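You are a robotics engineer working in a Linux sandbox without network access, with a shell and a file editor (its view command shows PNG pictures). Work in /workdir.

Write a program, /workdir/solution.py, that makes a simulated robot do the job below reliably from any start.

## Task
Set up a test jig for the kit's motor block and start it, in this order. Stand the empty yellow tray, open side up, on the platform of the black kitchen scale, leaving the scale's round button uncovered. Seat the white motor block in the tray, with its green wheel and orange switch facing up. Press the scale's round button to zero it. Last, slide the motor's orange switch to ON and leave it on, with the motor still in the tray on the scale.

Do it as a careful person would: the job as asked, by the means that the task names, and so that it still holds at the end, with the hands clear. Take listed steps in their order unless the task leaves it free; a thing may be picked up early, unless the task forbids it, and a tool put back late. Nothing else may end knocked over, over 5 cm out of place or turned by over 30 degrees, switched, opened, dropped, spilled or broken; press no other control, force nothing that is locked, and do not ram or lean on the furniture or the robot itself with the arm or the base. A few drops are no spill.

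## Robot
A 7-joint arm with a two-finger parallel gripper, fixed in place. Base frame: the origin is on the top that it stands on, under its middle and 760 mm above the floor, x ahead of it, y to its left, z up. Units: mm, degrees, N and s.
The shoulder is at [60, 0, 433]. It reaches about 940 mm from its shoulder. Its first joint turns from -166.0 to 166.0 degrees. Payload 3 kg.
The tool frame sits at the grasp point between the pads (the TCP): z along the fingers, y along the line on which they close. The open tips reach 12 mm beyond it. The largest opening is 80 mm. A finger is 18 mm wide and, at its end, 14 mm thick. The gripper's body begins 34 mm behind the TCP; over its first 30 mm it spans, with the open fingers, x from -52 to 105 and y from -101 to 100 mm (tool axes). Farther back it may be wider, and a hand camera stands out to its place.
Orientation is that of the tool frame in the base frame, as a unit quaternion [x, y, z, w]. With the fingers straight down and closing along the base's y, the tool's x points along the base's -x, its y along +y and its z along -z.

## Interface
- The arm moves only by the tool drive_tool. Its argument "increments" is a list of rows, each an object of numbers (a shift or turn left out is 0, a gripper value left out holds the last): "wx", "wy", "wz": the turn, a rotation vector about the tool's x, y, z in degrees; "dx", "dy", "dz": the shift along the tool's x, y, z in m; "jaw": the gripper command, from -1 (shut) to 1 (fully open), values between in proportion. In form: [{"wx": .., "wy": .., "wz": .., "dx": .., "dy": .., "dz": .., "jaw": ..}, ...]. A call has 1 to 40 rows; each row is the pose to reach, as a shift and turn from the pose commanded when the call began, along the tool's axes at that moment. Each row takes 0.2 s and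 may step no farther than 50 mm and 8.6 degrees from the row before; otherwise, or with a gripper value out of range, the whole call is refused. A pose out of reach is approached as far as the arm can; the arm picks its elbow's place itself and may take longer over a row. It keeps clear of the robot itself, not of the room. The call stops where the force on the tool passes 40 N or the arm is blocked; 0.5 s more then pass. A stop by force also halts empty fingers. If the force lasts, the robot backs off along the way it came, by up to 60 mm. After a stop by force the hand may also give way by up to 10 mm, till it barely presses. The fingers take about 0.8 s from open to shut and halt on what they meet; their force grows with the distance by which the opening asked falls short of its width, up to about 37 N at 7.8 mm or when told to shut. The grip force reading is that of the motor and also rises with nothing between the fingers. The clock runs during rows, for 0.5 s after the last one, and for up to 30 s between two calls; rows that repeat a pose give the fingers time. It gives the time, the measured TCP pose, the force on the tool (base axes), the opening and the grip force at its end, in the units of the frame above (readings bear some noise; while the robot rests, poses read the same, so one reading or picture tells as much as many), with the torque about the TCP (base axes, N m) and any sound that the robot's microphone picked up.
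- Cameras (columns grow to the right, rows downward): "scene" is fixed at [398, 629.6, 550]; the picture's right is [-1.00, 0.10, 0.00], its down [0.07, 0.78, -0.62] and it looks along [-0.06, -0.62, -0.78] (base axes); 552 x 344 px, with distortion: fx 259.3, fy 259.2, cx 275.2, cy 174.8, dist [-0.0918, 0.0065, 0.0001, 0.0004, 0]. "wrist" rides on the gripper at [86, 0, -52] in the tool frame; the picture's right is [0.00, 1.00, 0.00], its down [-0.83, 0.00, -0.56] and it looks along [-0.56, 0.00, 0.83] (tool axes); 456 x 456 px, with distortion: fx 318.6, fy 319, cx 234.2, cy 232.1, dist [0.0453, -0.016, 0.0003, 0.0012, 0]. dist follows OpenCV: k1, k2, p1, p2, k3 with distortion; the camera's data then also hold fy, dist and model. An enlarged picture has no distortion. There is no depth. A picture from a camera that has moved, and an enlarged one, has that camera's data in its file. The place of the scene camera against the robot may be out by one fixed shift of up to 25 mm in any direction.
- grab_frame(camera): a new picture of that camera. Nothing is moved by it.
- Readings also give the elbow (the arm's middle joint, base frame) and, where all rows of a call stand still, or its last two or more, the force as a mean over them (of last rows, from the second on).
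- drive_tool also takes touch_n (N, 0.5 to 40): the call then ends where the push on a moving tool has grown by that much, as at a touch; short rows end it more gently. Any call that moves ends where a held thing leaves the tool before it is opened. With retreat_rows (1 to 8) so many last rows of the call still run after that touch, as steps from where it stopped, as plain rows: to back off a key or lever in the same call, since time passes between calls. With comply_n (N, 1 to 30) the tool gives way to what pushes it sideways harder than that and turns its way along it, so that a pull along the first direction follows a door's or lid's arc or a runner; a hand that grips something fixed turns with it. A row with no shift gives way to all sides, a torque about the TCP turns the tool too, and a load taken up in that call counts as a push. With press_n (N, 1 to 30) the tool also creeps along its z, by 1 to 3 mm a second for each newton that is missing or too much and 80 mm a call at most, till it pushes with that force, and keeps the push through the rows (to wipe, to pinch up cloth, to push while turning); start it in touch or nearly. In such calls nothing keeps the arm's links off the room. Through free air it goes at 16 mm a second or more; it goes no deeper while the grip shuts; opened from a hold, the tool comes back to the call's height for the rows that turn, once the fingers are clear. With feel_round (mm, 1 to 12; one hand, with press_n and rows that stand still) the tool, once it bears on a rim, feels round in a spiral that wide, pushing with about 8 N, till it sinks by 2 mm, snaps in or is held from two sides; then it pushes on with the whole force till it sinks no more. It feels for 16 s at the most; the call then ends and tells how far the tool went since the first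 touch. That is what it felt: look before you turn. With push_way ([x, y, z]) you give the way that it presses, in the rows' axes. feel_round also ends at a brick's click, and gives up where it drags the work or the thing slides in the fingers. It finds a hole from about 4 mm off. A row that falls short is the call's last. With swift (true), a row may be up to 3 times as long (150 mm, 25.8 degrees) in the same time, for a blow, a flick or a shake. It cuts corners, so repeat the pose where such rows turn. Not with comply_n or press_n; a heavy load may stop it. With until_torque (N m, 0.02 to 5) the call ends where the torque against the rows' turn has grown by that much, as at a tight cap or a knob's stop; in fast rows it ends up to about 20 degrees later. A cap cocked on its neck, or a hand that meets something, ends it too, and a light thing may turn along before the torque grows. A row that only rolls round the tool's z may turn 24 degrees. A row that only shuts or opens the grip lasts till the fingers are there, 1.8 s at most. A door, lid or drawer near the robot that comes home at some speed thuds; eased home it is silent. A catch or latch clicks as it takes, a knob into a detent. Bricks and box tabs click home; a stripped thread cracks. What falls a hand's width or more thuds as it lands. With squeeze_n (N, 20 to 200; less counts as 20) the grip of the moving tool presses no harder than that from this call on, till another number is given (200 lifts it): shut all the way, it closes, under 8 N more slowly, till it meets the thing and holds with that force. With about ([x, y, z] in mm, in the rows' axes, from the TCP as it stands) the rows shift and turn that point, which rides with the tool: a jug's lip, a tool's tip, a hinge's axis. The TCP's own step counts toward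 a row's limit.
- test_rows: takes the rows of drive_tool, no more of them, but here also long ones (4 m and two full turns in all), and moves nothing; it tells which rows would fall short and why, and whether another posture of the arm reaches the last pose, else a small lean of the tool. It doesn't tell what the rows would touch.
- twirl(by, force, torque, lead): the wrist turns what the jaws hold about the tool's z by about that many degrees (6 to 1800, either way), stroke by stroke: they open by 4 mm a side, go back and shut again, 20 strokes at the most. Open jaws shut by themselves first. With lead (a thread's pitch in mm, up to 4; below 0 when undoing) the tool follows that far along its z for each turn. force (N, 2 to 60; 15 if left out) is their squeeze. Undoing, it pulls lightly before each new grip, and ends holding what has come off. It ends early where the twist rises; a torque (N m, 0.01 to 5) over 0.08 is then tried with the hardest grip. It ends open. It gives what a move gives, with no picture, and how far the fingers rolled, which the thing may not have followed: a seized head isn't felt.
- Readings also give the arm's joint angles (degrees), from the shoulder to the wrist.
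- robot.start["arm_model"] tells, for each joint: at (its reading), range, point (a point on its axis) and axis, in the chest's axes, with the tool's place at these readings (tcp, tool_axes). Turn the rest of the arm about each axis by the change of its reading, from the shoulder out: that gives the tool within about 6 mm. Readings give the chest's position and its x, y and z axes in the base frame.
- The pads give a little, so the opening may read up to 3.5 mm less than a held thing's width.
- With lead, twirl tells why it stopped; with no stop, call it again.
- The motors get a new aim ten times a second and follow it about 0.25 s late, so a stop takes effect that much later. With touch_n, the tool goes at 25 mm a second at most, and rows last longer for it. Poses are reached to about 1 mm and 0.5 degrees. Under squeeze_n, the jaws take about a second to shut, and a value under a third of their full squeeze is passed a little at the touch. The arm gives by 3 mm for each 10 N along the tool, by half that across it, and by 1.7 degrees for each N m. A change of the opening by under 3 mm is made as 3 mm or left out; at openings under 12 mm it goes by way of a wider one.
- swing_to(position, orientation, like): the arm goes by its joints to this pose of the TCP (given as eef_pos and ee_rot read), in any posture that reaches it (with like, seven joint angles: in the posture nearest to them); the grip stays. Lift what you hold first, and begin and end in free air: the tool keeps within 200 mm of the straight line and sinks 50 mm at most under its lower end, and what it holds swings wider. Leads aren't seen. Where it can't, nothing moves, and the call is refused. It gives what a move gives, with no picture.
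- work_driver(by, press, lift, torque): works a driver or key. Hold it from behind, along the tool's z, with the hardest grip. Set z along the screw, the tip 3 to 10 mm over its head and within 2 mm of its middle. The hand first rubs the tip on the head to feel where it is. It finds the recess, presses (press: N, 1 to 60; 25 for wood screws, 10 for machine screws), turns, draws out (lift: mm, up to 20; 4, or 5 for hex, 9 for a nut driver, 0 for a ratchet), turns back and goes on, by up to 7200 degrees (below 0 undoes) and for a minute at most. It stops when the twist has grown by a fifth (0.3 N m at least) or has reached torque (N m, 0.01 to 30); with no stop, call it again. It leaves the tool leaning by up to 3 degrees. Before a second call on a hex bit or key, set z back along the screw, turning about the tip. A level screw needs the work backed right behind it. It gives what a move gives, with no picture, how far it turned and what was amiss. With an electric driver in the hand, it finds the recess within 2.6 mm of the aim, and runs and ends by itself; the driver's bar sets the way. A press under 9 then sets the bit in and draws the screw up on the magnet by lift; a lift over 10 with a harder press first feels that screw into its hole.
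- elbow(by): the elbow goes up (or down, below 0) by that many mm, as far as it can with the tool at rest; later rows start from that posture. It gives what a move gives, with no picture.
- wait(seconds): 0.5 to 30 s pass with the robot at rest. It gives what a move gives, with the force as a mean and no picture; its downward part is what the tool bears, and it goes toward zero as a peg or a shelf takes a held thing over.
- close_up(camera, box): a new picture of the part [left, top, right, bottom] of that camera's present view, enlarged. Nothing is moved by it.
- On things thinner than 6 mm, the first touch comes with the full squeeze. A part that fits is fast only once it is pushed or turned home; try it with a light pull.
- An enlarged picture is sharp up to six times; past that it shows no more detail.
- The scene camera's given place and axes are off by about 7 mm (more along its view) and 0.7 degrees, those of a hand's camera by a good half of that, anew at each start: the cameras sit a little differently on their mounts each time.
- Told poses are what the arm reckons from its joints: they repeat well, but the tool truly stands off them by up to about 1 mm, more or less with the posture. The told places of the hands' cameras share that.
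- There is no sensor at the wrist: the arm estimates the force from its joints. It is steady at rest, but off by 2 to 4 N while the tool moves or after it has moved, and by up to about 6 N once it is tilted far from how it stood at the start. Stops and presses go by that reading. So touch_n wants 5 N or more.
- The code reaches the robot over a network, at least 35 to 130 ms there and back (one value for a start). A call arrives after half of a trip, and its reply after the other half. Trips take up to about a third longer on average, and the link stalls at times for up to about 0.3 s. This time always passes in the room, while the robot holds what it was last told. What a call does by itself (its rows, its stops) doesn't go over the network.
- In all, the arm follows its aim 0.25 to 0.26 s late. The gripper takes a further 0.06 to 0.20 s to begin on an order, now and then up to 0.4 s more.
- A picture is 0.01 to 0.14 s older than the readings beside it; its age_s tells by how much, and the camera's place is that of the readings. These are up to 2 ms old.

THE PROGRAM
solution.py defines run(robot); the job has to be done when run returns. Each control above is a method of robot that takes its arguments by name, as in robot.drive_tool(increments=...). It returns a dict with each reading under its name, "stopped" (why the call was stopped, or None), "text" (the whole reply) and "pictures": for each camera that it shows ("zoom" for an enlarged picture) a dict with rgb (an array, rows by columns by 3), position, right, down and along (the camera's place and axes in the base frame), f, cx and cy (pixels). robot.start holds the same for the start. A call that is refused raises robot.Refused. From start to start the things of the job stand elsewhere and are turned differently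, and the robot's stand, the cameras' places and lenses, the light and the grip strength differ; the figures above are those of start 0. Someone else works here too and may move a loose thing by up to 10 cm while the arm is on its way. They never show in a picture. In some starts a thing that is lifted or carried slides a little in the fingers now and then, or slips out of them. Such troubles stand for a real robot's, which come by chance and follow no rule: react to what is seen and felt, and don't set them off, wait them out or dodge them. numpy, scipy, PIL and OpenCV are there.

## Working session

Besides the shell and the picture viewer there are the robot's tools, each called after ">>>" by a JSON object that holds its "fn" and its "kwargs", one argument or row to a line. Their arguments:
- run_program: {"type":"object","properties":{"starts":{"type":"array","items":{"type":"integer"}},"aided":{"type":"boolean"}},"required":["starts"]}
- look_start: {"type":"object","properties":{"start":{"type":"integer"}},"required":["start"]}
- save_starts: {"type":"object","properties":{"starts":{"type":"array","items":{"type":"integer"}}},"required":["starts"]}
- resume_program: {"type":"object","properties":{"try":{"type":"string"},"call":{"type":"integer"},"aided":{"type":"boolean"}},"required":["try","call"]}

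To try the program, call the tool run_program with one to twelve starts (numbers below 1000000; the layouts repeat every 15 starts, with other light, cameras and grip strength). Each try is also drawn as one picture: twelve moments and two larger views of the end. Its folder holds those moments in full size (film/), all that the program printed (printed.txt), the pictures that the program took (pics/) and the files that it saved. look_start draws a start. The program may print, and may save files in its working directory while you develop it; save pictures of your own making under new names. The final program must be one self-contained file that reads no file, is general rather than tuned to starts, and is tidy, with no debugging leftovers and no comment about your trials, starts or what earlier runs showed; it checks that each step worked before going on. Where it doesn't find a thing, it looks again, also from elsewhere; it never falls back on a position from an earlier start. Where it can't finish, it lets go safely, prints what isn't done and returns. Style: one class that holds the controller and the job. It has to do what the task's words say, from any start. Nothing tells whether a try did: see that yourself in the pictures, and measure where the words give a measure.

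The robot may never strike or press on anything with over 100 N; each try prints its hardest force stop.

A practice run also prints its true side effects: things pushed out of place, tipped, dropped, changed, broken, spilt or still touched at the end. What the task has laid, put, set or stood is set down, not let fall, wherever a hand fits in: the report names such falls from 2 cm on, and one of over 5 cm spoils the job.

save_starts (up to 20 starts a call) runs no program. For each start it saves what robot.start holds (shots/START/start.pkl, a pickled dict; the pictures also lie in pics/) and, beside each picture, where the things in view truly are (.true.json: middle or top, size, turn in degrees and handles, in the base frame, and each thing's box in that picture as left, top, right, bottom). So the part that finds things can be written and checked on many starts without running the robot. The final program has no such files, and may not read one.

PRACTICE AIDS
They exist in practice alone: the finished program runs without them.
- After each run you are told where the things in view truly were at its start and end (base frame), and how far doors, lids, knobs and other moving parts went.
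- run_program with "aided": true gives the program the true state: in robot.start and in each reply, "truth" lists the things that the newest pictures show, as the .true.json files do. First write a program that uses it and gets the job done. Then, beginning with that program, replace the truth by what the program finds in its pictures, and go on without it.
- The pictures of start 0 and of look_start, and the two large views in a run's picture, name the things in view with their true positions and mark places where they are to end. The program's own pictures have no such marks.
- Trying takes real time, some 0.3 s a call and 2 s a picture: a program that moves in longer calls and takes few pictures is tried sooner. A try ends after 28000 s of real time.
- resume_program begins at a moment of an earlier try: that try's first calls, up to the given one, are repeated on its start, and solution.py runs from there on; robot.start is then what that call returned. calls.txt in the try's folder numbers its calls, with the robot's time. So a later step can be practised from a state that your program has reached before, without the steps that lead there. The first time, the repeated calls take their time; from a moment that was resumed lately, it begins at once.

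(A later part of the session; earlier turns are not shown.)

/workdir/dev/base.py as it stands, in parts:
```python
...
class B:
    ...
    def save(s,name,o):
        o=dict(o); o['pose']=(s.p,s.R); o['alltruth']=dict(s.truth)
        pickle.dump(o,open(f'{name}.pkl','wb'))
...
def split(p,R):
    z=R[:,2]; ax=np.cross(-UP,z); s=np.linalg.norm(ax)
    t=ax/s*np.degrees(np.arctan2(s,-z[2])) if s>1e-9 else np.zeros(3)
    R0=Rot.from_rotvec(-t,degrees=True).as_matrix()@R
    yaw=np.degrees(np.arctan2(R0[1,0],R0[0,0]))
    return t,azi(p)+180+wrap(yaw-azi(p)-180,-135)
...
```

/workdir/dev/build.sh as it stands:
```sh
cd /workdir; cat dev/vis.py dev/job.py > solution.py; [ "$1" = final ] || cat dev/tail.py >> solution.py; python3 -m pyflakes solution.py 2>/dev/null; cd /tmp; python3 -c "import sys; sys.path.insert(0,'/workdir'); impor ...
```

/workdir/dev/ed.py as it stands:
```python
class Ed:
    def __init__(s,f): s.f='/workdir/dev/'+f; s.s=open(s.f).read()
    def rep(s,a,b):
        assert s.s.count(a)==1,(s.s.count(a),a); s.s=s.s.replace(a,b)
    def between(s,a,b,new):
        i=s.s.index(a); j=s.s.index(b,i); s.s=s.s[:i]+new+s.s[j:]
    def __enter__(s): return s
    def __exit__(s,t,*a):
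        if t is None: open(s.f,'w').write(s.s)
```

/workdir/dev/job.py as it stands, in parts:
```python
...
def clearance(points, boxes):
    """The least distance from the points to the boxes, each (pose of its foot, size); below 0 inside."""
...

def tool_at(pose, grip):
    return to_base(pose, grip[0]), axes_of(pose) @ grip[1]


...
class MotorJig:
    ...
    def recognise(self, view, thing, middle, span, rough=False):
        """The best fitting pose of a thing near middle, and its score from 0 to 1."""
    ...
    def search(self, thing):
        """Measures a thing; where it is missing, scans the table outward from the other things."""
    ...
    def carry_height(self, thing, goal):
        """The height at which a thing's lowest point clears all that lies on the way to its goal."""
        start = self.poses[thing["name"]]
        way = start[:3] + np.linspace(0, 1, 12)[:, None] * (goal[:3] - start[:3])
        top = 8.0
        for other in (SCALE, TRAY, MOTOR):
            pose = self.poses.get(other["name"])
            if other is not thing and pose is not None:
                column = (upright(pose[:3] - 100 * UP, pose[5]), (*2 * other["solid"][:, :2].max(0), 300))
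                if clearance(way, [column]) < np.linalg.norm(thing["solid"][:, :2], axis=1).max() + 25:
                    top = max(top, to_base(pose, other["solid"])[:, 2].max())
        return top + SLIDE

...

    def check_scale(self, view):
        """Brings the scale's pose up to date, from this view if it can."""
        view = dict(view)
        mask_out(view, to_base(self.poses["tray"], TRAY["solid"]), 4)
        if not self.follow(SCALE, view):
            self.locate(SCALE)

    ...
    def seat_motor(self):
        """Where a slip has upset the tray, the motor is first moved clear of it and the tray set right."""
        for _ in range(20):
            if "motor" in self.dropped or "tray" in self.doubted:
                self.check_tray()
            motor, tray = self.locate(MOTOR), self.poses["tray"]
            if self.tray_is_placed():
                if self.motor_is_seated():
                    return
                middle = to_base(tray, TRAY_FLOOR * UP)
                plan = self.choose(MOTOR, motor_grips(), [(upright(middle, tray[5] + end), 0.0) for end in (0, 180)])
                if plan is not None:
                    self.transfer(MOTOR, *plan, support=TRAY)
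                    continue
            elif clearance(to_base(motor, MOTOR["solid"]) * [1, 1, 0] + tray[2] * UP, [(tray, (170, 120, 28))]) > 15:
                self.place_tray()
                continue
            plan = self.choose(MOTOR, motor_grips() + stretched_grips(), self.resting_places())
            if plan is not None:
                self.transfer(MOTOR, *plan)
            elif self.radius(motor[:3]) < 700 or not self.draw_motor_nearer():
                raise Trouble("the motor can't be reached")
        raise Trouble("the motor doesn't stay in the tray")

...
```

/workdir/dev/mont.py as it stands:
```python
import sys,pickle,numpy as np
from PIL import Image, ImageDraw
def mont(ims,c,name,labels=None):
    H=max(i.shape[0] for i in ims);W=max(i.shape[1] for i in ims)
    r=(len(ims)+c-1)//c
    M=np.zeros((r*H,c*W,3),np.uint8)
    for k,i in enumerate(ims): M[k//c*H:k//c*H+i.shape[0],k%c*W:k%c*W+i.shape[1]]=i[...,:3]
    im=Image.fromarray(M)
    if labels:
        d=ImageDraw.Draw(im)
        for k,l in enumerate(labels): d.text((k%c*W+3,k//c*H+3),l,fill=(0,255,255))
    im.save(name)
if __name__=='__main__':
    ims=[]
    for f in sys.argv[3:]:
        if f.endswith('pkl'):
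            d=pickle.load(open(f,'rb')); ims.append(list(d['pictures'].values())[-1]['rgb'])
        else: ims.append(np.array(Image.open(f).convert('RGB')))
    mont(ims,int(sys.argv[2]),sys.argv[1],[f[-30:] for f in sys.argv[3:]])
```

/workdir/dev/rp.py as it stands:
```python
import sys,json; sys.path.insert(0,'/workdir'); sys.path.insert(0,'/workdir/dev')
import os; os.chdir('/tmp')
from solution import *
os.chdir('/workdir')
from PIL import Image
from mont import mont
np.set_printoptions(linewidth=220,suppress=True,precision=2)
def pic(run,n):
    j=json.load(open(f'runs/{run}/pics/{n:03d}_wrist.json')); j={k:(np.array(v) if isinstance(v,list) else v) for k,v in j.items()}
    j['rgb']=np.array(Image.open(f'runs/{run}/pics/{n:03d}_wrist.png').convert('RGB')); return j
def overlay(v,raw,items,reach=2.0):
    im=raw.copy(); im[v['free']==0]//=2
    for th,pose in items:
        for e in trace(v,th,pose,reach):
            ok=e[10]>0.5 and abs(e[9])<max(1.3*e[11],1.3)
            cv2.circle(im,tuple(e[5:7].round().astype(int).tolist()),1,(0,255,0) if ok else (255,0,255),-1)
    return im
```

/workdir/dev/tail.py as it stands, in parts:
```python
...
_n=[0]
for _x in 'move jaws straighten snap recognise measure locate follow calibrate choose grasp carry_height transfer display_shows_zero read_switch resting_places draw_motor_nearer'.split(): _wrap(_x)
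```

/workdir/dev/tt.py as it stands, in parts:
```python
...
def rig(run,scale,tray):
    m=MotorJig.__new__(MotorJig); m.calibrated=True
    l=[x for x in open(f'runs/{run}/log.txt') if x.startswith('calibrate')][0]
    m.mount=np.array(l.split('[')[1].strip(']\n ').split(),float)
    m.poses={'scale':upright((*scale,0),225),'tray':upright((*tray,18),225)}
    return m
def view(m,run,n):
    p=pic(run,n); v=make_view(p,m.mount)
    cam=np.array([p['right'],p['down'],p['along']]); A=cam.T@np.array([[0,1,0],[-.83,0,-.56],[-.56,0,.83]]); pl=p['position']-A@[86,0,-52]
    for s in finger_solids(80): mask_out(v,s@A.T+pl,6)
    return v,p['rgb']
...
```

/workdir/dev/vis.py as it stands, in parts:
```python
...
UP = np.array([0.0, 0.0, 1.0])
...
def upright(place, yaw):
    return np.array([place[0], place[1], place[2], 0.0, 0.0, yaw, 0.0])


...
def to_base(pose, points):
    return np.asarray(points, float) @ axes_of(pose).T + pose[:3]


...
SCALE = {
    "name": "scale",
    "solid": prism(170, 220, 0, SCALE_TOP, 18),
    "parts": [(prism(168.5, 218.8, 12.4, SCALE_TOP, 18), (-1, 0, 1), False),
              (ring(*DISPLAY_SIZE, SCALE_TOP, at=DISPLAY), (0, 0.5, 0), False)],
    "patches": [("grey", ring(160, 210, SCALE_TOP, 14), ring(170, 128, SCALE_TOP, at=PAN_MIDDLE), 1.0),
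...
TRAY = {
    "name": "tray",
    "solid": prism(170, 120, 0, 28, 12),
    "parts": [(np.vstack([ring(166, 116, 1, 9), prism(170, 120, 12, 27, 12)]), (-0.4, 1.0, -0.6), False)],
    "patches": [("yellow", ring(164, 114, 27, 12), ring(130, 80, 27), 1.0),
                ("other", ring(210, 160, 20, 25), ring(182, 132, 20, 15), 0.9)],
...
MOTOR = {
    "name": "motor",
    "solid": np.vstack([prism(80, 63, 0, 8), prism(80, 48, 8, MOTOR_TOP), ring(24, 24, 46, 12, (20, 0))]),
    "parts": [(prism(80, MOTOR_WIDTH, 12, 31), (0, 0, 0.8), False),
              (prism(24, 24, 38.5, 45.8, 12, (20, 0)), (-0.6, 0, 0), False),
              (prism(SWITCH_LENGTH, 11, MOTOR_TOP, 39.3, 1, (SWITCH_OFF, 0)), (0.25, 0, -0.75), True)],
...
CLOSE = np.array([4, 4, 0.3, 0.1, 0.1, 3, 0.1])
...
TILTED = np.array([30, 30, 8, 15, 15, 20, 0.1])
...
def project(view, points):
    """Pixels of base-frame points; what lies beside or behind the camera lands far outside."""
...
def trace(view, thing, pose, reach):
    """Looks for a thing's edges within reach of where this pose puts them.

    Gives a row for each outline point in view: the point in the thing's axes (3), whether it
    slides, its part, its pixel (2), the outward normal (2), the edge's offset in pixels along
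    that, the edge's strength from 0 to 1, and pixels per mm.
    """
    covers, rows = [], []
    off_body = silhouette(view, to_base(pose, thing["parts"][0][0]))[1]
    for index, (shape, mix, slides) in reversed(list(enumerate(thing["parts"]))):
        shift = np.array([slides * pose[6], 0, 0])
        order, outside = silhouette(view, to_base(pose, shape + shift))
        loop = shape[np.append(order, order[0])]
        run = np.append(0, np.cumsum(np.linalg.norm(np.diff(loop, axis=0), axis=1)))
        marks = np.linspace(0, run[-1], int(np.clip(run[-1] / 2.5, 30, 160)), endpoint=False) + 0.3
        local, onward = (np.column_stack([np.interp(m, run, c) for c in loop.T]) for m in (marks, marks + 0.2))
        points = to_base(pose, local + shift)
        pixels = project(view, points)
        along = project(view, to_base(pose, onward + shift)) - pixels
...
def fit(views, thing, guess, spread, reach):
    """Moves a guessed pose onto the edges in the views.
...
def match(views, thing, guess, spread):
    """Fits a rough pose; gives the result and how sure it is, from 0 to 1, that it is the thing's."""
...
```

```bash
cd /workdir; cat > dev/t2.py <<'E'
from tt import *
ims=[]
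for run,ns,p0 in (('012_start46',(59,61,64,67),[454.94,400.58,25.4,0.38,-36.63,224.32,0]),('012_start47',(81,83,85,88),[421.15,355.02,26.4,0.54,38.59,44.45,11.2])):
    m=rig(run,(0,0),(0,0)); vs=[view(m,run,n) for n in ns]
    p,s=fit([v for v,_ in vs],MOTOR,np.array(p0),TILTED,4); print(p,s)
    for v,raw in vs:
        print('  ',fit([v],MOTOR,p,CLOSE,2)[1])
        c=project(v,to_base(p,(0,0,20))); K=4
        im=cv2.resize(cv2.getRectSubPix(raw,(100,100),tuple(c)),None,fx=K,fy=K,interpolation=cv2.INTER_CUBIC)
        for e in trace(v,MOTOR,p,2):
            ok=e[10]>0.5 and abs(e[9])<max(1.3*e[11],1.3)
            cv2.circle(im,tuple(((e[5:7]-c+50)*K).round().astype(int).tolist()),1,(0,255,0) if ok else (255,0,255),-1)
        ims.append(im)
Image.fromarray(np.vstack([np.hstack(ims[k:k+4]) for k in (0,4)])).save('/tmp/m.png')
E
python3 dev/t2.py
```

```text
[454.53 400.72  25.1   -0.22 -36.77 224.51   0.  ] [1.   0.93 0.57]
   [1.   0.94 0.  ]
   [1.   0.88 0.  ]
   [0.99 1.   1.  ]
   [1.   0.88 1.  ]
[421.46 355.26  25.87   0.19  38.58  44.29  11.18] [1.   0.89 0.96]
   [1.   0.83 1.  ]
   [1.    nan 0.97]
   [1.    nan 0.93]
   [0.99 0.87 0.97]
```

View /tmp/m.png

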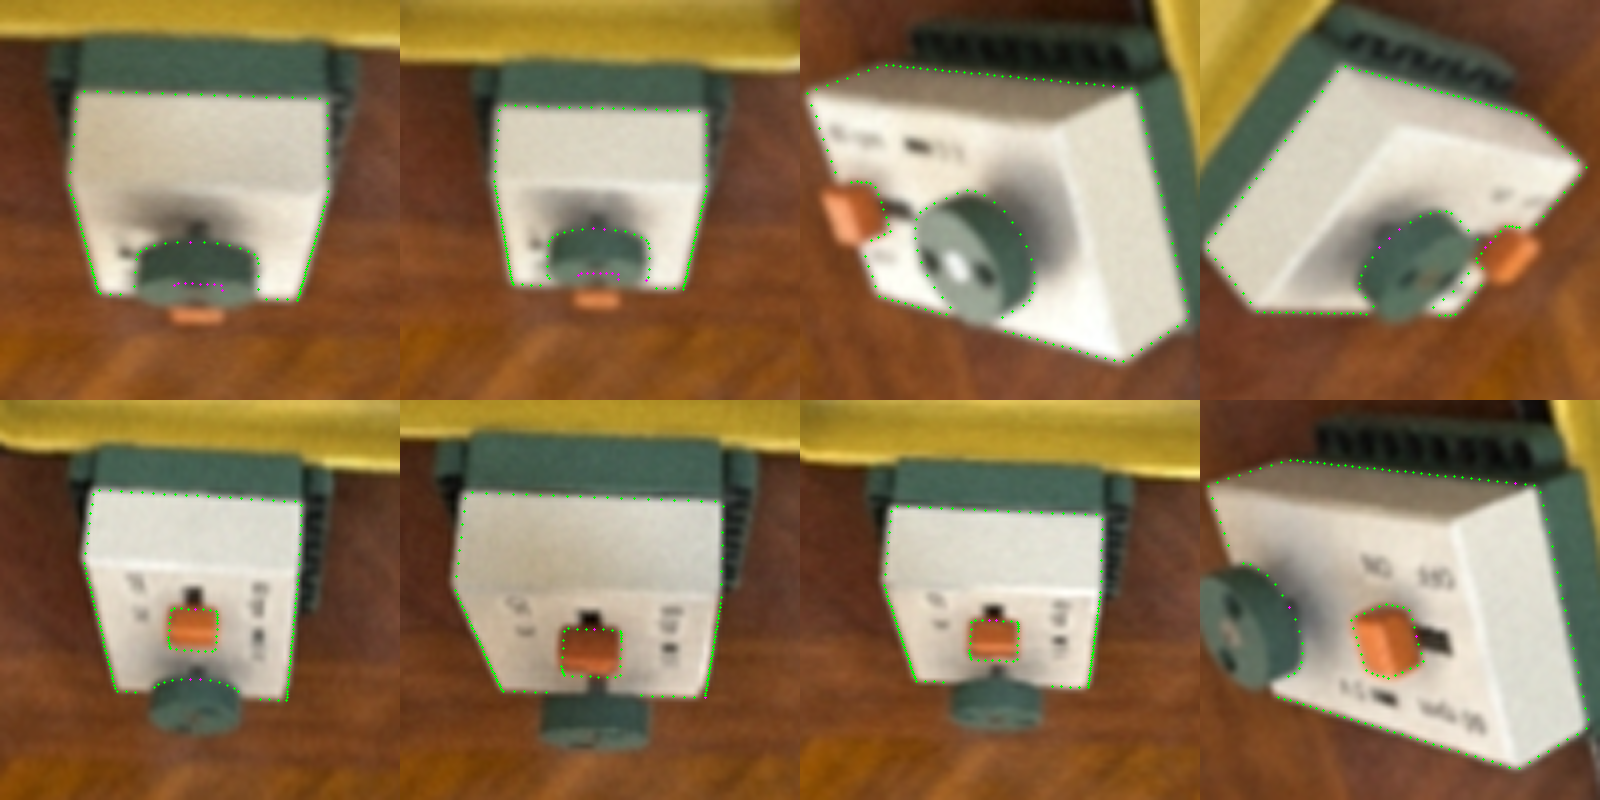

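```bash
cd /workdir; python3 - <<'E'
import sys; sys.path.insert(0,'dev')
from ed import Ed
with Ed('vis.py') as e:
    e.rep('''    for index, (shape, mix, slides) in reversed(list(enumerate(thing["parts"]))):
''','''    distances = [np.linalg.norm(to_base(pose, shape.mean(0)) - view["eye"]) for shape, _, _ in thing["parts"][1:]]
    for index in [*(1 + np.argsort(distances)), 0]:
        shape, mix, slides = thing["parts"][index]
''')
E
sed -i 's/resting_places draw_motor_nearer/draw_motor_nearer check_tray/' dev/tail.py; cp dev/tail.py dev/tail0.py
bash dev/build.sh; python3 dev/t2.py; cat dev/drop.py >> solution.py
```

```text
[454.55 400.74  25.08  -0.21 -36.75 224.51  -0.  ] [1.   0.91 0.96]
   [1.   0.94  nan]
   [1.   0.88  nan]
   [0.99 1.   1.  ]
   [1.   0.85 1.  ]
[421.46 355.26  25.87   0.19  38.58  44.29  11.18] [1.   0.89 0.96]
   [1.   0.83 1.  ]
   [1.    nan 0.97]
   [1.    nan 0.93]
   [0.99 0.87 0.97]
```

>>> {"fn": "run_program", "kwargs": {
  "starts": [42,46,47,33]
}}

```text
start 42: the program ran to its end; ended at 301 s after 218 calls; force stops 0; side effects: none; picture: runs/013_start42/film.png
truly, at the start (base frame, mm): spares tray middle [495.0, 424.0, 14.0], turned -45.0 degrees; kitchen scale pan top [345.0, 291.0, 18.0], turned -135.0 degrees; kit motor middle [521.0, 613.0, 16.0], turned 17.0 degrees; spares tray top [495.0, 424.0, 4.0], turned -45.0 degrees; kitchen scale tare button middle [233.0, 326.0, 19.0], slid to -0.0 (shut 0.0, open 2.0); motor switch middle [494.0, 605.0, 36.0], slid to 0.0 (shut 0.0, open 12.0); kitchen scale middle [332.0, 304.0, 9.0], turned -135.0 degrees; wing section front left panel middle [419.0, 126.0, 4.0], turned -160.0 degrees; wing section front right panel middle [336.0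, 95.0, 4.0], turned -160.0 degrees; wing section middle panel middle [427.0, 103.0, 4.0], turned -160.0 degrees; wing section slot beam middle [341.0, 80.0, 4.0], turned -160.0 degrees; wing section long pin middle [341.0, 80.0, 4.0], turned -70.0 degrees; wing section long pin middle [326.0, 75.0, 4.0], turned -70.0 degrees; wing section back left panel middle [438.0, 73.0, 4.0], turned -160.0 degrees; wing section back right panel middle [355.0, 43.0, 4.0], turned -160.0 degrees; wing section end beam middle [302.0, 49.0, 4.0], turned -70.0 degrees
truly, at the end (base frame, mm): spares tray middle [346.0, 293.0, 32.0], turned -135.0 degrees; kitchen scale pan top [345.0, 291.0, 18.0], turned -135.0 degrees; kit motor middle [347.0, 292.0, 38.0], turned 45.0 degrees; spares tray top [346.0, 293.0, 22.0], turned -135.0 degrees; kitchen scale tare button middle [233.0, 326.0, 19.0], slid to -0.0 (shut 0.0, open 2.0); motor switch middle [336.0, 281.0, 58.0], slid to 12.0 (shut 0.0, open 12.0); motor rotor middle [362.0, 306.0, 64.0], turned to 2051.0 degrees (shut 0.0, open 360.0); kitchen scale middle [332.0, 304.0, 9.0], turned -135.0 degrees; wing section front left panel middle [419.0, 126.0, 4.0], turned -160.0 degrees; wing section front right panel middle [336.0, 95.0, 4.0], turned -160.0 degrees; wing section slot beam middle [341.0, 80.0, 4.0], turned -160.0 degrees; wing section long pin middle [341.0, 80.0, 4.0], turned -70.0 degrees; wing section middle panel middle [427.0, 103.0, 4.0], turned -160.0 degrees; wing section end beam middle [302.0, 49.0, 4.0], turned -70.0 degrees; wing section back left panel middle [438.0, 73.0, 4.0], turned -160.0 degrees; wing section back right panel middle [355.0, 43.0, 4.0], turned -160.0 degrees
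truly, parts that move: kitchen scale tare button slides from 0 (shut) to 2 (open) mm: -0 at the start, -0 to 1.5 on the way, -0 at the end; motor switch slides from 0 (shut) to 12 (open) mm: 0 at the start, 0 to 12 on the way, 12 at the end; motor rotor turns from 0 (shut) to 360 (open) degrees: -0 at the start, -0 to 2051 on the way, 2051 at the end
The tray isn't where it was.
Done: tray on the scale
The motor slipped out of the fingers.
drop 1 -13 -6 -8
The motor slipped out of the fingers.
drop 2 43 -15 -20
The motor slipped out of the fingers.
drop 3 18 15 -24
The motor slipped out of the fingers.
Done: motor in the tray
Done: scale zeroed
Done: motor switched on

start 46: the program ran to its end; ended at 402 s after 276 calls; force stops 0; side effects: none; picture: runs/013_start46/film.png
truly, at the start (base frame, mm): spares tray middle [560.0, 445.0, 14.0], turned -163.0 degrees; kitchen scale pan top [380.0, 327.0, 18.0], turned -135.0 degrees; kit motor middle [447.0, 544.0, 16.0], turned -116.0 degrees; spares tray top [560.0, 445.0, 4.0], turned -163.0 degrees; kitchen scale tare button middle [268.0, 361.0, 19.0], slid to -0.0 (shut 0.0, open 2.0); motor switch middle [459.0, 570.0, 36.0], slid to 0.0 (shut 0.0, open 12.0); kitchen scale middle [368.0, 339.0, 9.0], turned -135.0 degrees; wing section front left panel middle [454.0, 161.0, 4.0], turned -160.0 degrees; wing section middle panel middle [462.0, 138.0, 4.0], turned -160.0 degrees; motor rotor middle [438.0, 526.0, 42.0], turned to -0.0 degrees (shut 0.0, open 360.0); wing section back left panel middle [473.0, 108.0, 4.0], turned -160.0 degrees; wing section front right panel middle [371.0, 131.0, 4.0], turned -160.0 degrees; wing section left edge pin middle [503.0, 98.0, 4.0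], turned -70.0 degrees; wing section slot beam middle [377.0, 116.0, 4.0], turned -160.0 degrees; wing section long pin middle [377.0, 116.0, 4.0], turned -70.0 degrees; wing section right edge pin middle [458.0, 81.0, 4.0], turned -70.0 degrees
truly, at the end (base frame, mm): spares tray middle [381.0, 325.0, 32.0], turned -135.0 degrees; kitchen scale pan top [380.0, 327.0, 18.0], turned -135.0 degrees; kit motor middle [382.0, 326.0, 38.0], turned 46.0 degrees; spares tray top [381.0, 325.0, 22.0], turned -135.0 degrees; kitchen scale tare button middle [268.0, 361.0, 19.0], slid to -0.0 (shut 0.0, open 2.0); motor switch middle [371.0, 315.0, 58.0], slid to 12.0 (shut 0.0, open 12.0); motor rotor middle [396.0, 340.0, 64.0], turned to 45933.3 degrees (shut 0.0, open 360.0); kitchen scale middle [368.0, 339.0, 9.0], turned -135.0 degrees; wing section front right panel middle [371.0, 131.0, 4.0], turned -160.0 degrees; wing section front left panel middle [454.0, 161.0, 4.0], turned -160.0 degrees; wing section slot beam middle [377.0, 116.0, 4.0], turned -160.0 degrees; wing section long pin middle [377.0, 116.0, 4.0], turned -70.0 degrees; wing section middle panel middle [462.0, 138.0, 4.0], turned -160.0 degrees; wing section end beam middle [337.0, 84.0, 4.0], turned -70.0 degrees; wing section back right panel middle [391.0, 78.0, 4.0], turned -160.0 degrees; wing section back left panel middle [473.0, 108.0, 4.0], turned -160.0 degrees
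truly, parts that move: kitchen scale tare button slides from 0 (shut) to 2 (open) mm: -0 at the start, -0 to 1.6 on the way, -0 at the end; motor switch slides from 0 (shut) to 12 (open) mm: 0 at the start, 0 to 12 on the way, 12 at the end; motor rotor turns from 0 (shut) to 360 (open) degrees: -0 at the start, -0 to 45933.3 on the way, 45933.3 at the end
The tray slipped out of the fingers.
Done: tray on the scale
The motor slipped out of the fingers.
drop 1 6 13 11
The motor slipped out of the fingers.
drop 2 42 14 -2
The motor slipped out of the fingers.
drop 3 -9 -14 29
The motor slipped out of the fingers.
Done: motor in the tray
Done: scale zeroed
Done: motor switched on

start 47: the program ran to its end; ended at 260 s after 117 calls; force stops 0; side effects: motor tipped; picture: runs/013_start47/film.png
truly, at the start (base frame, mm): spares tray middle [472.0, 464.0, 14.0], turned 133.0 degrees; kitchen scale pan top [345.0, 291.0, 18.0], turned -135.0 degrees; kit motor middle [654.0, 554.0, 16.0], turned 175.0 degrees; spares tray top [472.0, 464.0, 4.0], turned 133.0 degrees; kitchen scale tare button middle [233.0, 326.0, 19.0], slid to -0.0 (shut 0.0, open 2.0); motor switch middle [682.0, 551.0, 36.0], slid to 0.0 (shut 0.0, open 12.0); wing section front left panel middle [419.0, 126.0, 4.0], turned -160.0 degrees; wing section middle panel middle [427.0, 103.0, 4.0], turned -160.0 degrees; wing section back left panel middle [438.0, 73.0, 4.0], turned -160.0 degrees; wing section left edge pin middle [467.0, 62.0, 4.0], turned -70.0 degrees; wing section right edge pin middle [422.0, 46.0, 4.0], turned -70.0 degrees; short pin middle [433.0, 39.0, 2.0], turned -157.0 degrees; wing section front right panel middle [336.0, 95.0, 4.0], turned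 -160.0 degrees; eleven-hole beam middle [620.0, 93.0, 4.0], turned 161.0 degrees; wing section slot beam middle [341.0, 80.0, 4.0], turned -160.0 degrees; wing section back right panel middle [355.0, 43.0, 4.0], turned -160.0 degrees
truly, at the end (base frame, mm): spares tray middle [346.0, 291.0, 32.0], turned 45.0 degrees; kitchen scale pan top [345.0, 291.0, 18.0], turned -135.0 degrees; kit motor middle [510.0, 446.0, 28.0], turned 150.0 degrees; spares tray top [346.0, 291.0, 22.0], turned 45.0 degrees; kitchen scale tare button middle [233.0, 326.0, 19.0], slid to -0.0 (shut 0.0, open 2.0); thirteen-hole beam middle [815.0, -93.0, 8.0], turned -141.0 degrees; thirteen-hole beam middle [817.0, -109.0, 8.0], turned -138.0 degrees; seven-hole beam middle [852.0, -117.0, 8.0], turned -115.0 degrees; three-hole beam middle [808.0, -171.0, 8.0], turned -175.0 degrees; kit box middle [902.0, -109.0, 30.0], turned -133.0 degrees; five-hole beam middle [857.0, -164.0, 8.0], turned -127.0 degrees; five-hole beam middle [900.0, -83.0, 8.0], turned -73.0 degrees; narrow panel middle [882.0, -196.0, 8.0], turned -117.0 degrees; small section back beam middle [758.0, 17.0, 4.0], turned -129.0 degrees; nine-hole beam middle [938.0, -139.0, 8.0], turned -54.0 degrees; narrow panel middle [949.0, -69.0, 8.0], turned -38.0 degrees
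truly, parts that move: kitchen scale tare button slides from 0 (shut) to 2 (open) mm: -0 at the start, -0 to -0 on the way, -0 at the end; motor switch slides from 0 (shut) to 12 (open) mm: 0 at the start, 0 to 12 on the way, 12 at the end; motor rotor turns from 0 (shut) to 360 (open) degrees: 0 at the start, 0 to 44434.3 on the way, 44434.3 at the end; dial turns from 0 (shut) to 355 (open) degrees: 0 at the start, 0 to 0 on the way, 0 at the end
The tray isn't where it was.
Done: tray on the scale
The motor slipped out of the fingers.
drop 1 15 15 -9
Stopped: the motor is not to be found. Not done: motor in the tray, scale zeroed, motor switched on.

start 33: the program ran to its end; ended at 238 s after 110 calls; force stops 0; side effects: motor tipped; picture: runs/013_start33/film.png
truly, at the start (base frame, mm): spares tray middle [433.0, 412.0, 14.0], turned -72.0 degrees; kitchen scale pan top [310.0, 256.0, 18.0], turned -135.0 degrees; kit motor middle [586.0, 644.0, 16.0], turned -13.0 degrees; spares tray top [433.0, 412.0, 4.0], turned -72.0 degrees; kitchen scale tare button middle [197.0, 291.0, 19.0], slid to -0.0 (shut 0.0, open 2.0); motor switch middle [559.0, 651.0, 36.0], slid to 0.0 (shut 0.0, open 12.0); wing section left edge pin middle [432.0, 27.0, 4.0], turned -70.0 degrees; eleven-hole beam middle [584.0, 58.0, 4.0], turned 161.0 degrees; wing section back left panel middle [403.0, 38.0, 4.0], turned -160.0 degrees; wing section middle panel middle [392.0, 68.0, 4.0], turned -160.0 degrees; wing section front left panel middle [383.0, 90.0, 4.0], turned -160.0 degrees; large section long pin middle [551.0, -10.0, 4.0], turned 141.0 degrees; large section long pin middle [541.0, -23.0, 4.0], turned 141.0 degrees; large section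 long pin middle [531.0, -35.0, 4.0], turned 141.0 degrees; short pin middle [398.0, 4.0, 2.0], turned -157.0 degrees; large section long pin middle [526.0, -41.0, 4.0], turned 141.0 degrees
truly, at the end (base frame, mm): spares tray middle [309.0, 257.0, 32.0], turned -135.0 degrees; kitchen scale pan top [310.0, 256.0, 18.0], turned -135.0 degrees; kit motor middle [439.0, 318.0, 28.0], turned -37.0 degrees; spares tray top [309.0, 257.0, 22.0], turned -135.0 degrees; kitchen scale tare button middle [197.0, 291.0, 19.0], slid to -0.0 (shut 0.0, open 2.0)
truly, parts that move: kitchen scale tare button slides from 0 (shut) to 2 (open) mm: -0 at the start, -0 to -0 on the way, -0 at the end; motor switch slides from 0 (shut) to 12 (open) mm: 0 at the start, 0 to 0 on the way, 0 at the end; motor rotor turns from 0 (shut) to 360 (open) degrees: -0 at the start, -0 to -0 on the way, -0 at the end
Done: tray on the scale
The motor slipped out of the fingers.
drop 1 29 20 -17
Stopped: the motor is not to be found. Not done: motor in the tray, scale zeroed, motor switched on.
```

```bash
cd /workdir; python3 dev/mont.py /tmp/m.png 4 runs/013_start{42,46}/drop?.png runs/013_start{47,33}/drop1.png; python3 -c "
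from PIL import Image
i=Image.open('/tmp/m.png'); i.resize((i.width*3//4,i.height*3//4)).save('/tmp/m.png')"
```

```text
(no output)
```

View /tmp/m.png

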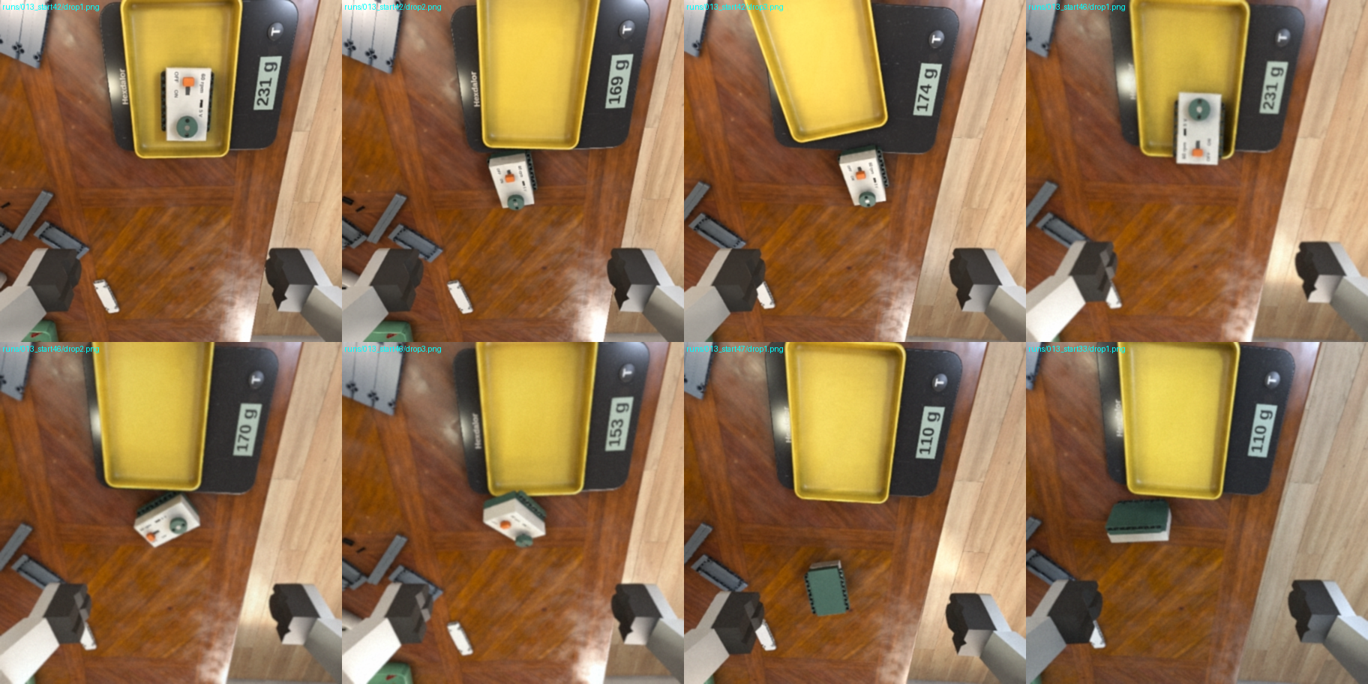

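```bash
cd /workdir; for s in 42 46; do echo == $s; grep -E '^ ?(locate|transfer|check_tray|read_switch| ?grasp)|left' runs/013_start$s/log.txt | sed -E 's/ +/ /g; s/F\[.*//; s/support=.*->/->/' | cut -c1-120 | grep -v 'check_tray -> True\|locate scale\|^transfer' | tail -32; done
```

```text
== 42
grasp motor ([ 0. 0. 25.],R,60,0.80) -> True 
 locate tray -> [334.9 280.4 18.3 0. -0. 41.5 0. ] 
check_tray -> False 
locate motor -> [452.9 355.1 9.8 2.1 13.1 54.1 7.7] 
 grasp motor ([ 0. 0. 25.],R,80,0.00) -> True 
locate motor -> [494.7 422.5 0.3 0. 0. 53.9 8.1] 
 locate tray -> [335.2 280.6 18.3 0. -0. 41.5 0. ] 
check_tray -> False 
 grasp tray ([ 0. -58. 23.],R,34,0.00) -> True 
 locate tray -> [344.6 291. 18.3 -0. -0. 45.4 0. ] 
locate motor -> [494.9 422.6 0.3 0. 0. 53.9 8.1] 
grasp motor ([ 0. 0. 25.],R,76,0.00) -> True 
 locate tray -> [340.3 255.4 18.4 -0. -0. 60.3 0. ] 
check_tray -> False 
locate motor -> [403.3 396.8 11.6 3.8 13.3 62. 8.2] 
 locate tray -> [340.1 255.1 18.3 -0. -0. 60.3 0. ] 
check_tray -> False 
 grasp tray ([ 0. -58. 23.],R,34,0.00) -> True 
 locate tray -> [346.3 292. 18.3 -0. -0. 45. 0. ] 
 locate tray -> [346.4 291.8 18.3 -0. -0. 45.2 0. ] 
locate motor -> [416.6 415.5 0.5 0. 0. 54. 7.5] 
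 grasp motor ([ 0. 0. 25.],R,76,0.00) -> True 
 move [418.5 415.4 92.5] step=10 -> stopped in row 5: the ng left the tool | t228 p[418.2 415.1 68.1] w24.1 
 locate tray -> [346.3 292. 18.3 -0. -0. 45.1 0. ] 
locate motor -> [419.5 412.5 0.4 0. 0. 54. 7.9] 
 grasp motor ([ 0. 0. 25.],R,76,0.00) -> True 
locate motor -> [347.1 291. 22.9 0. 0. 45.1 7.9] 
read_switch -> 7.74 
read_switch -> -0.22 
read_switch -> -0.31 
read_switch -> 11.66 
 locate tray -> [346.5 292.4 18.3 0. -0. 45.1 0. ] 
== 46
 locate tray -> [378.7 309.3 18.3 -0. -0. 45.3 0. ] 
check_tray -> False 
 grasp tray ([ 0. -58. 23.],R,34,0.00) -> True 
 locate tray -> [380.4 325.1 18.3 -0. -0. 45.6 0. ] 
locate motor -> [562.1 444.5 0.1 -0. 0. 171.5 -0. ] 
grasp motor ([ 0. 0. 25.],R,76,0.00) -> True 
 locate tray -> [375.5 321.4 18.3 0. -0. 44.6 0. ] 
locate motor -> [472.9 380.7 27.9 21.2 30.7 81. 2.2] 
 grasp motor ([ 0. 0. 25.],R,76,0.00) -> True 
 move [375.5 321.4 92.3] R step=25 -> stopped in row 1: the ng left the tool | t246 p[481.3 389. 116.6] w0.0 
 locate tray -> [350.6 298.8 18.4 0. -0. 34.6 0. ] 
check_tray -> False 
locate motor -> [486.1 366.2 14.2 12. 11.5 91.8 11.5] 
 locate tray -> [350.7 298.8 18.3 0. -0. 34.6 0. ] 
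check_tray -> False 
 grasp tray ([ 0. -58. 23.],R,34,0.00) -> True 
 locate tray -> [350.5 298. 18.3 0. -0. 35.2 0. ] 
check_tray -> False 
 grasp tray ([ 0. -58. 23.],R,34,0.00) -> True 
 locate tray -> [351.7 298.7 18.3 0. -0. 36.2 0. ] 
check_tray -> False 
 grasp tray ([ 0. -58. 23.],R,34,0.00) -> True 
 locate tray -> [380.6 325.5 18.3 0. -0. 45.7 0. ] 
 locate tray -> [381.2 324.8 18.3 0. -0. 45.6 0. ] 
locate motor -> [509.5 388. 0.3 -0. 0. 93. 10.9] 
 grasp motor ([12. 0. 25.],R,76,1.00) -> True 
locate motor -> [382.5 325. 23.1 0. 0. 45.5 11.3] 
read_switch -> 10.61 
read_switch -> -0.34 
read_switch -> -0.48 
read_switch -> 11.67 
 locate tray -> [381.5 325.2 18.3 -0. -0. 45.4 0. ] 
```

```bash
cd /workdir; grep -n 'locate motor -> .486' runs/013_start46/log.txt; awk '/locate motor -> .486/{f=1} f' runs/013_start46/log.txt | grep -v 'snap\|recognise\|measure' | sed -E 's/ +/ /g' | cut -c1-190 | sed -n 5,42p
```

```text
295:locate motor -> [486.1 366.2  14.2  12.   11.5  91.8  11.5] 
check_tray -> False 
choose tray [32] (([380.9 326. 17.6 0. 0. 225.2 0. ],0.00),([380.9 326. 17.6 0. 0. 405.2 0. ],0.00)) -> (([ 0. -58. 23.],R,34,0.00),[380.9 326. 17.6 0. 0. 405.2 0. ]) 
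 move [383.7 251. 151.3] R opening=34 -> None | t260 p[383.6 250.7 151.5] w33.5 F[-1.8 1.2 1.8] q[ 22 16 13 152 -15 13 14] 
 follow tray view -> True [351. 298.5 18.8 0. -0.1 34.6 0. ]
 move [383.9 250.7 86.8] R step=20 -> None | t261 p[384.8 250.3 86.3] w33.5 F[-2.5 1. 2.5] q[ 30 28 3 148 -22 3 20] 
 follow tray view -> True [350.7 298. 18.8 -0. -0.1 34.6 0. ]
 move [383.6 250.2 41.9] R step=6 touch_n=7 -> None | t264 p[383.1 250.7 43.1] w33.5 F[-0.9 0. 0.9] q[ 35 37 -2 145 -22 -2 21] 
 follow tray view -> True [350.6 298.2 18.8 0. -0.1 34.7 0. ]
 jaws 0 -> None | t265 p[383.3 251. 42.6] w2.5 F[-1. -0.1 -1.1] q[ 35 37 -2 145 -22 -2 21] 
 grasp tray ([ 0. -58. 23.],R,34,0.00) -> True 
 carry_height tray [380.9 326. 17.6 0. 0. 405.2 0. ] -> 78.75 
 move [383.3 251. 102.3] step=10 -> None | t267 p[383.2 250.2 102.1] w2.5 F[-1. 1.8 0. ] q[ 30 25 4 150 -21 6 19] 
 move [422. 285.2 101.8] R step=25 -> None | t268 p[422.4 285.4 102.2] w2.5 F[-3.9 -2.1 -0.9] q[ 24 29 10 140 -22 12 9] 
 follow scale view limit=8.00 -> True [368.6 338.7 -0.3 -0.1 -0. 225.3 0. ]
 move [422. 285.2 35.6] R step=3 touch_n=6 -> stopped in row 8: the the tool change | t270 p[422.5 285.7 84.1] w2.5 F[-1.7 1.7 -0.8] q[ 26 32 8 139 -23 10 10] 
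 move [422. 285.2 35.6] R step=3 touch_n=6 -> stopped in row 4: the the tool change | t272 p[422. 286.3 80.1] w2.5 F[-4.2 0.8 -0.8] q[ 27 33 7 139 -23 9 10] 
 move [422. 286.3 101.9] step=10 -> None | t273 p[421.8 285.3 101.5] w2.5 F[-0.1 1.4 -2.1] q[ 24 29 10 140 -22 12 9] 
 move [383.6 250.5 101.9] R step=25 -> None | t274 p[384. 250.8 101.7] w2.5 F[ 1.6 3.2 -0.9] q[ 30 25 4 150 -21 6 19] 
 move [383.6 250.5 36.8] R step=3 touch_n=6 -> stopped in row 20: then the tool chang | t279 p[383.4 250.6 47.8] w2.5 F[-0.5 1.3 1.6] q[ 34 36 0 145 -22 -1 20] 
 move [383.6 250.5 36.8] R step=3 touch_n=6 -> stopped in row 3: the the tool change | t280 p[383.4 250.6 47.6] w2.5 F[-1. 1.9 -1.2] q[ 34 36 -1 145 -22 -1 20] 
 jaws 24.00 -> None | t281 p[383.5 250.6 47.7] w24.5 F[-2.1 3.4 -1. ] q[ 35 36 -1 146 -22 -2 20] 
 move [383.5 250.6 115. ] step=20 -> None | t283 p[383.7 250.7 115.1] w24.5 F[ 2.5 0.1 -0.8] q[ 28 23 6 151 -20 7 18] 
transfer tray ([ 0. -58. 23.],R,34,0.00) [380.9 326. 17.6 0. 0. 405.2 0. ] scale -> False 
 move [325.5 272.9 263.8] R opening=80 -> None | t284 p[325.4 272.3 264. ] w80.0 F[-1.3 0.7 -1.8] q[ 22 -8 24 154 6 41 -4] 
 locate tray -> [350.5 298. 18.3 0. -0. 35.2 0. ] 
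 follow scale view -> True [367.9 338.4 -0.5 -0.1 -0.1 225.1 0. ]
check_tray -> False 
choose tray [32] (([380.7 325.7 17.5 0. 0. 225.1 0. ],0.00),([380.7 325.7 17.5 0. 0. 405.1 0. ],0.00)) -> (([ 0. -58. 23.],R,34,0.00),[380.7 325.7 17.5 0. 0. 405.1 0. ]) 
 move [384. 250.6 151.3] R opening=34 -> None | t286 p[383.7 251. 150.5] w34.0 F[-1.6 0.2 1. ] q[ 20 16 14 152 -18 14 15] 
 follow tray view -> True [350.8 297.3 18.8 0. -0.1 35.3 0. ]
 move [384.3 250. 86.8] R step=20 -> None | t287 p[385.3 250. 87. ] w34.0 F[-2.2 1.3 2.8] q[ 29 28 3 148 -25 4 21] 
 follow tray view -> True [350.9 297.4 18.8 -0. -0.1 35.2 0. ]
 move [384.2 250. 41.8] R step=6 touch_n=7 -> None | t290 p[384.2 249.6 42.3] w34.0 F[0.4 2.2 0.2] q[ 34 37 -2 145 -25 -2 22] 
 follow tray view -> True [350.4 297.8 18.8 0. -0.1 35.5 0. ]
 jaws 0 -> None | t292 p[384.2 249.6 42.4] w2.5 F[0. 2.3 0.3] q[ 34 37 -2 145 -25 -2 23] 
 grasp tray ([ 0. -58. 23.],R,34,0.00) -> True 
 carry_height tray [380.7 325.7 17.5 0. 0. 405.1 0. ] -> 78.75 
 move [384.2 249.6 102.1] step=10 -> None | t293 p[383.6 249.8 101.5] w2.5 F[-2.3 2.4 0.9] q[ 28 25 5 150 -24 5 21] 
```

```bash
cd /workdir; python3 - <<'E'
import sys; sys.path.insert(0,'dev')
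from ed import Ed
with Ed('job.py') as e:
    e.rep('''def tool_at(pose''','''def column_of(thing, pose):
    """A tall box over a thing's footprint."""
    return upright(pose[:3] - 100 * UP, pose[5]), (*2 * thing["solid"][:, :2].max(0), 300)


def tool_at(pose''')
    e.rep('''                column = (upright(pose[:3] - 100 * UP, pose[5]), (*2 * other["solid"][:, :2].max(0), 300))
                if clearance(way, [column]) < np''','''                if clearance(way, [column_of(other, pose)]) < np''')
    e.rep('''            elif clearance(to_base(motor, MOTOR["solid"]) * [1, 1, 0] + tray[2] * UP, [(tray, (170, 120, 28))]) > 15:
''','''            elif self.motor_is_aside():
''')
    e.rep('''    def check_scale(''','''    def motor_is_aside(self):
        columns = [column_of(thing, self.poses[thing["name"]]) for thing in (SCALE, TRAY)]
        return clearance(to_base(self.poses["motor"], MOTOR["solid"]), columns) > 15

    def check_scale(''')
E
bash dev/build.sh
cat > dev/sum.py <<'E'
import glob,re,sys
for d in sorted(glob.glob('/workdir/runs/%s_start*'%sys.argv[1])):
    L=open(d+'/log.txt').read().split('\n'); out=[]; th=None
    for i,l in enumerate(L):
        if l.strip().startswith('carry_height'): th=l.split()[1]; h=l.split()[-1]
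        m=re.match(r' move \[ *([-\d.]+) +([-\d.]+) +([-\d.]+) *\] R step=3 touch_n=6 .*p\[ *([-\d.]+) +([-\d.]+) +([-\d.]+) *\] w([\d.]+)',l)
        if m and th: out.append('%s%s:%+.0f'%(th[0],h[:2],float(m[6])-float(m[3])-5))
        m=re.search(r'step=(\d+).* row (\d+).*left the',l)
        if m: out.append('SLIP-%s%s(s%s r%s)'%(th[0],h[:2],m[1],m[2]))
        if l.startswith('transfer'): th=None
    sc=[float(m[1]) for l in L for m in [re.search(r'^  +recognise.*,([\d.]+)\) $',l)] if m]
    print(d.split('/')[-1],' '.join(out),'| low',[s for s in sc if s<0.85],'| short',sum('fell short' in l for l in L),'str',sum('straighten' in l for l in L))
E
```

```text
(no output)
```

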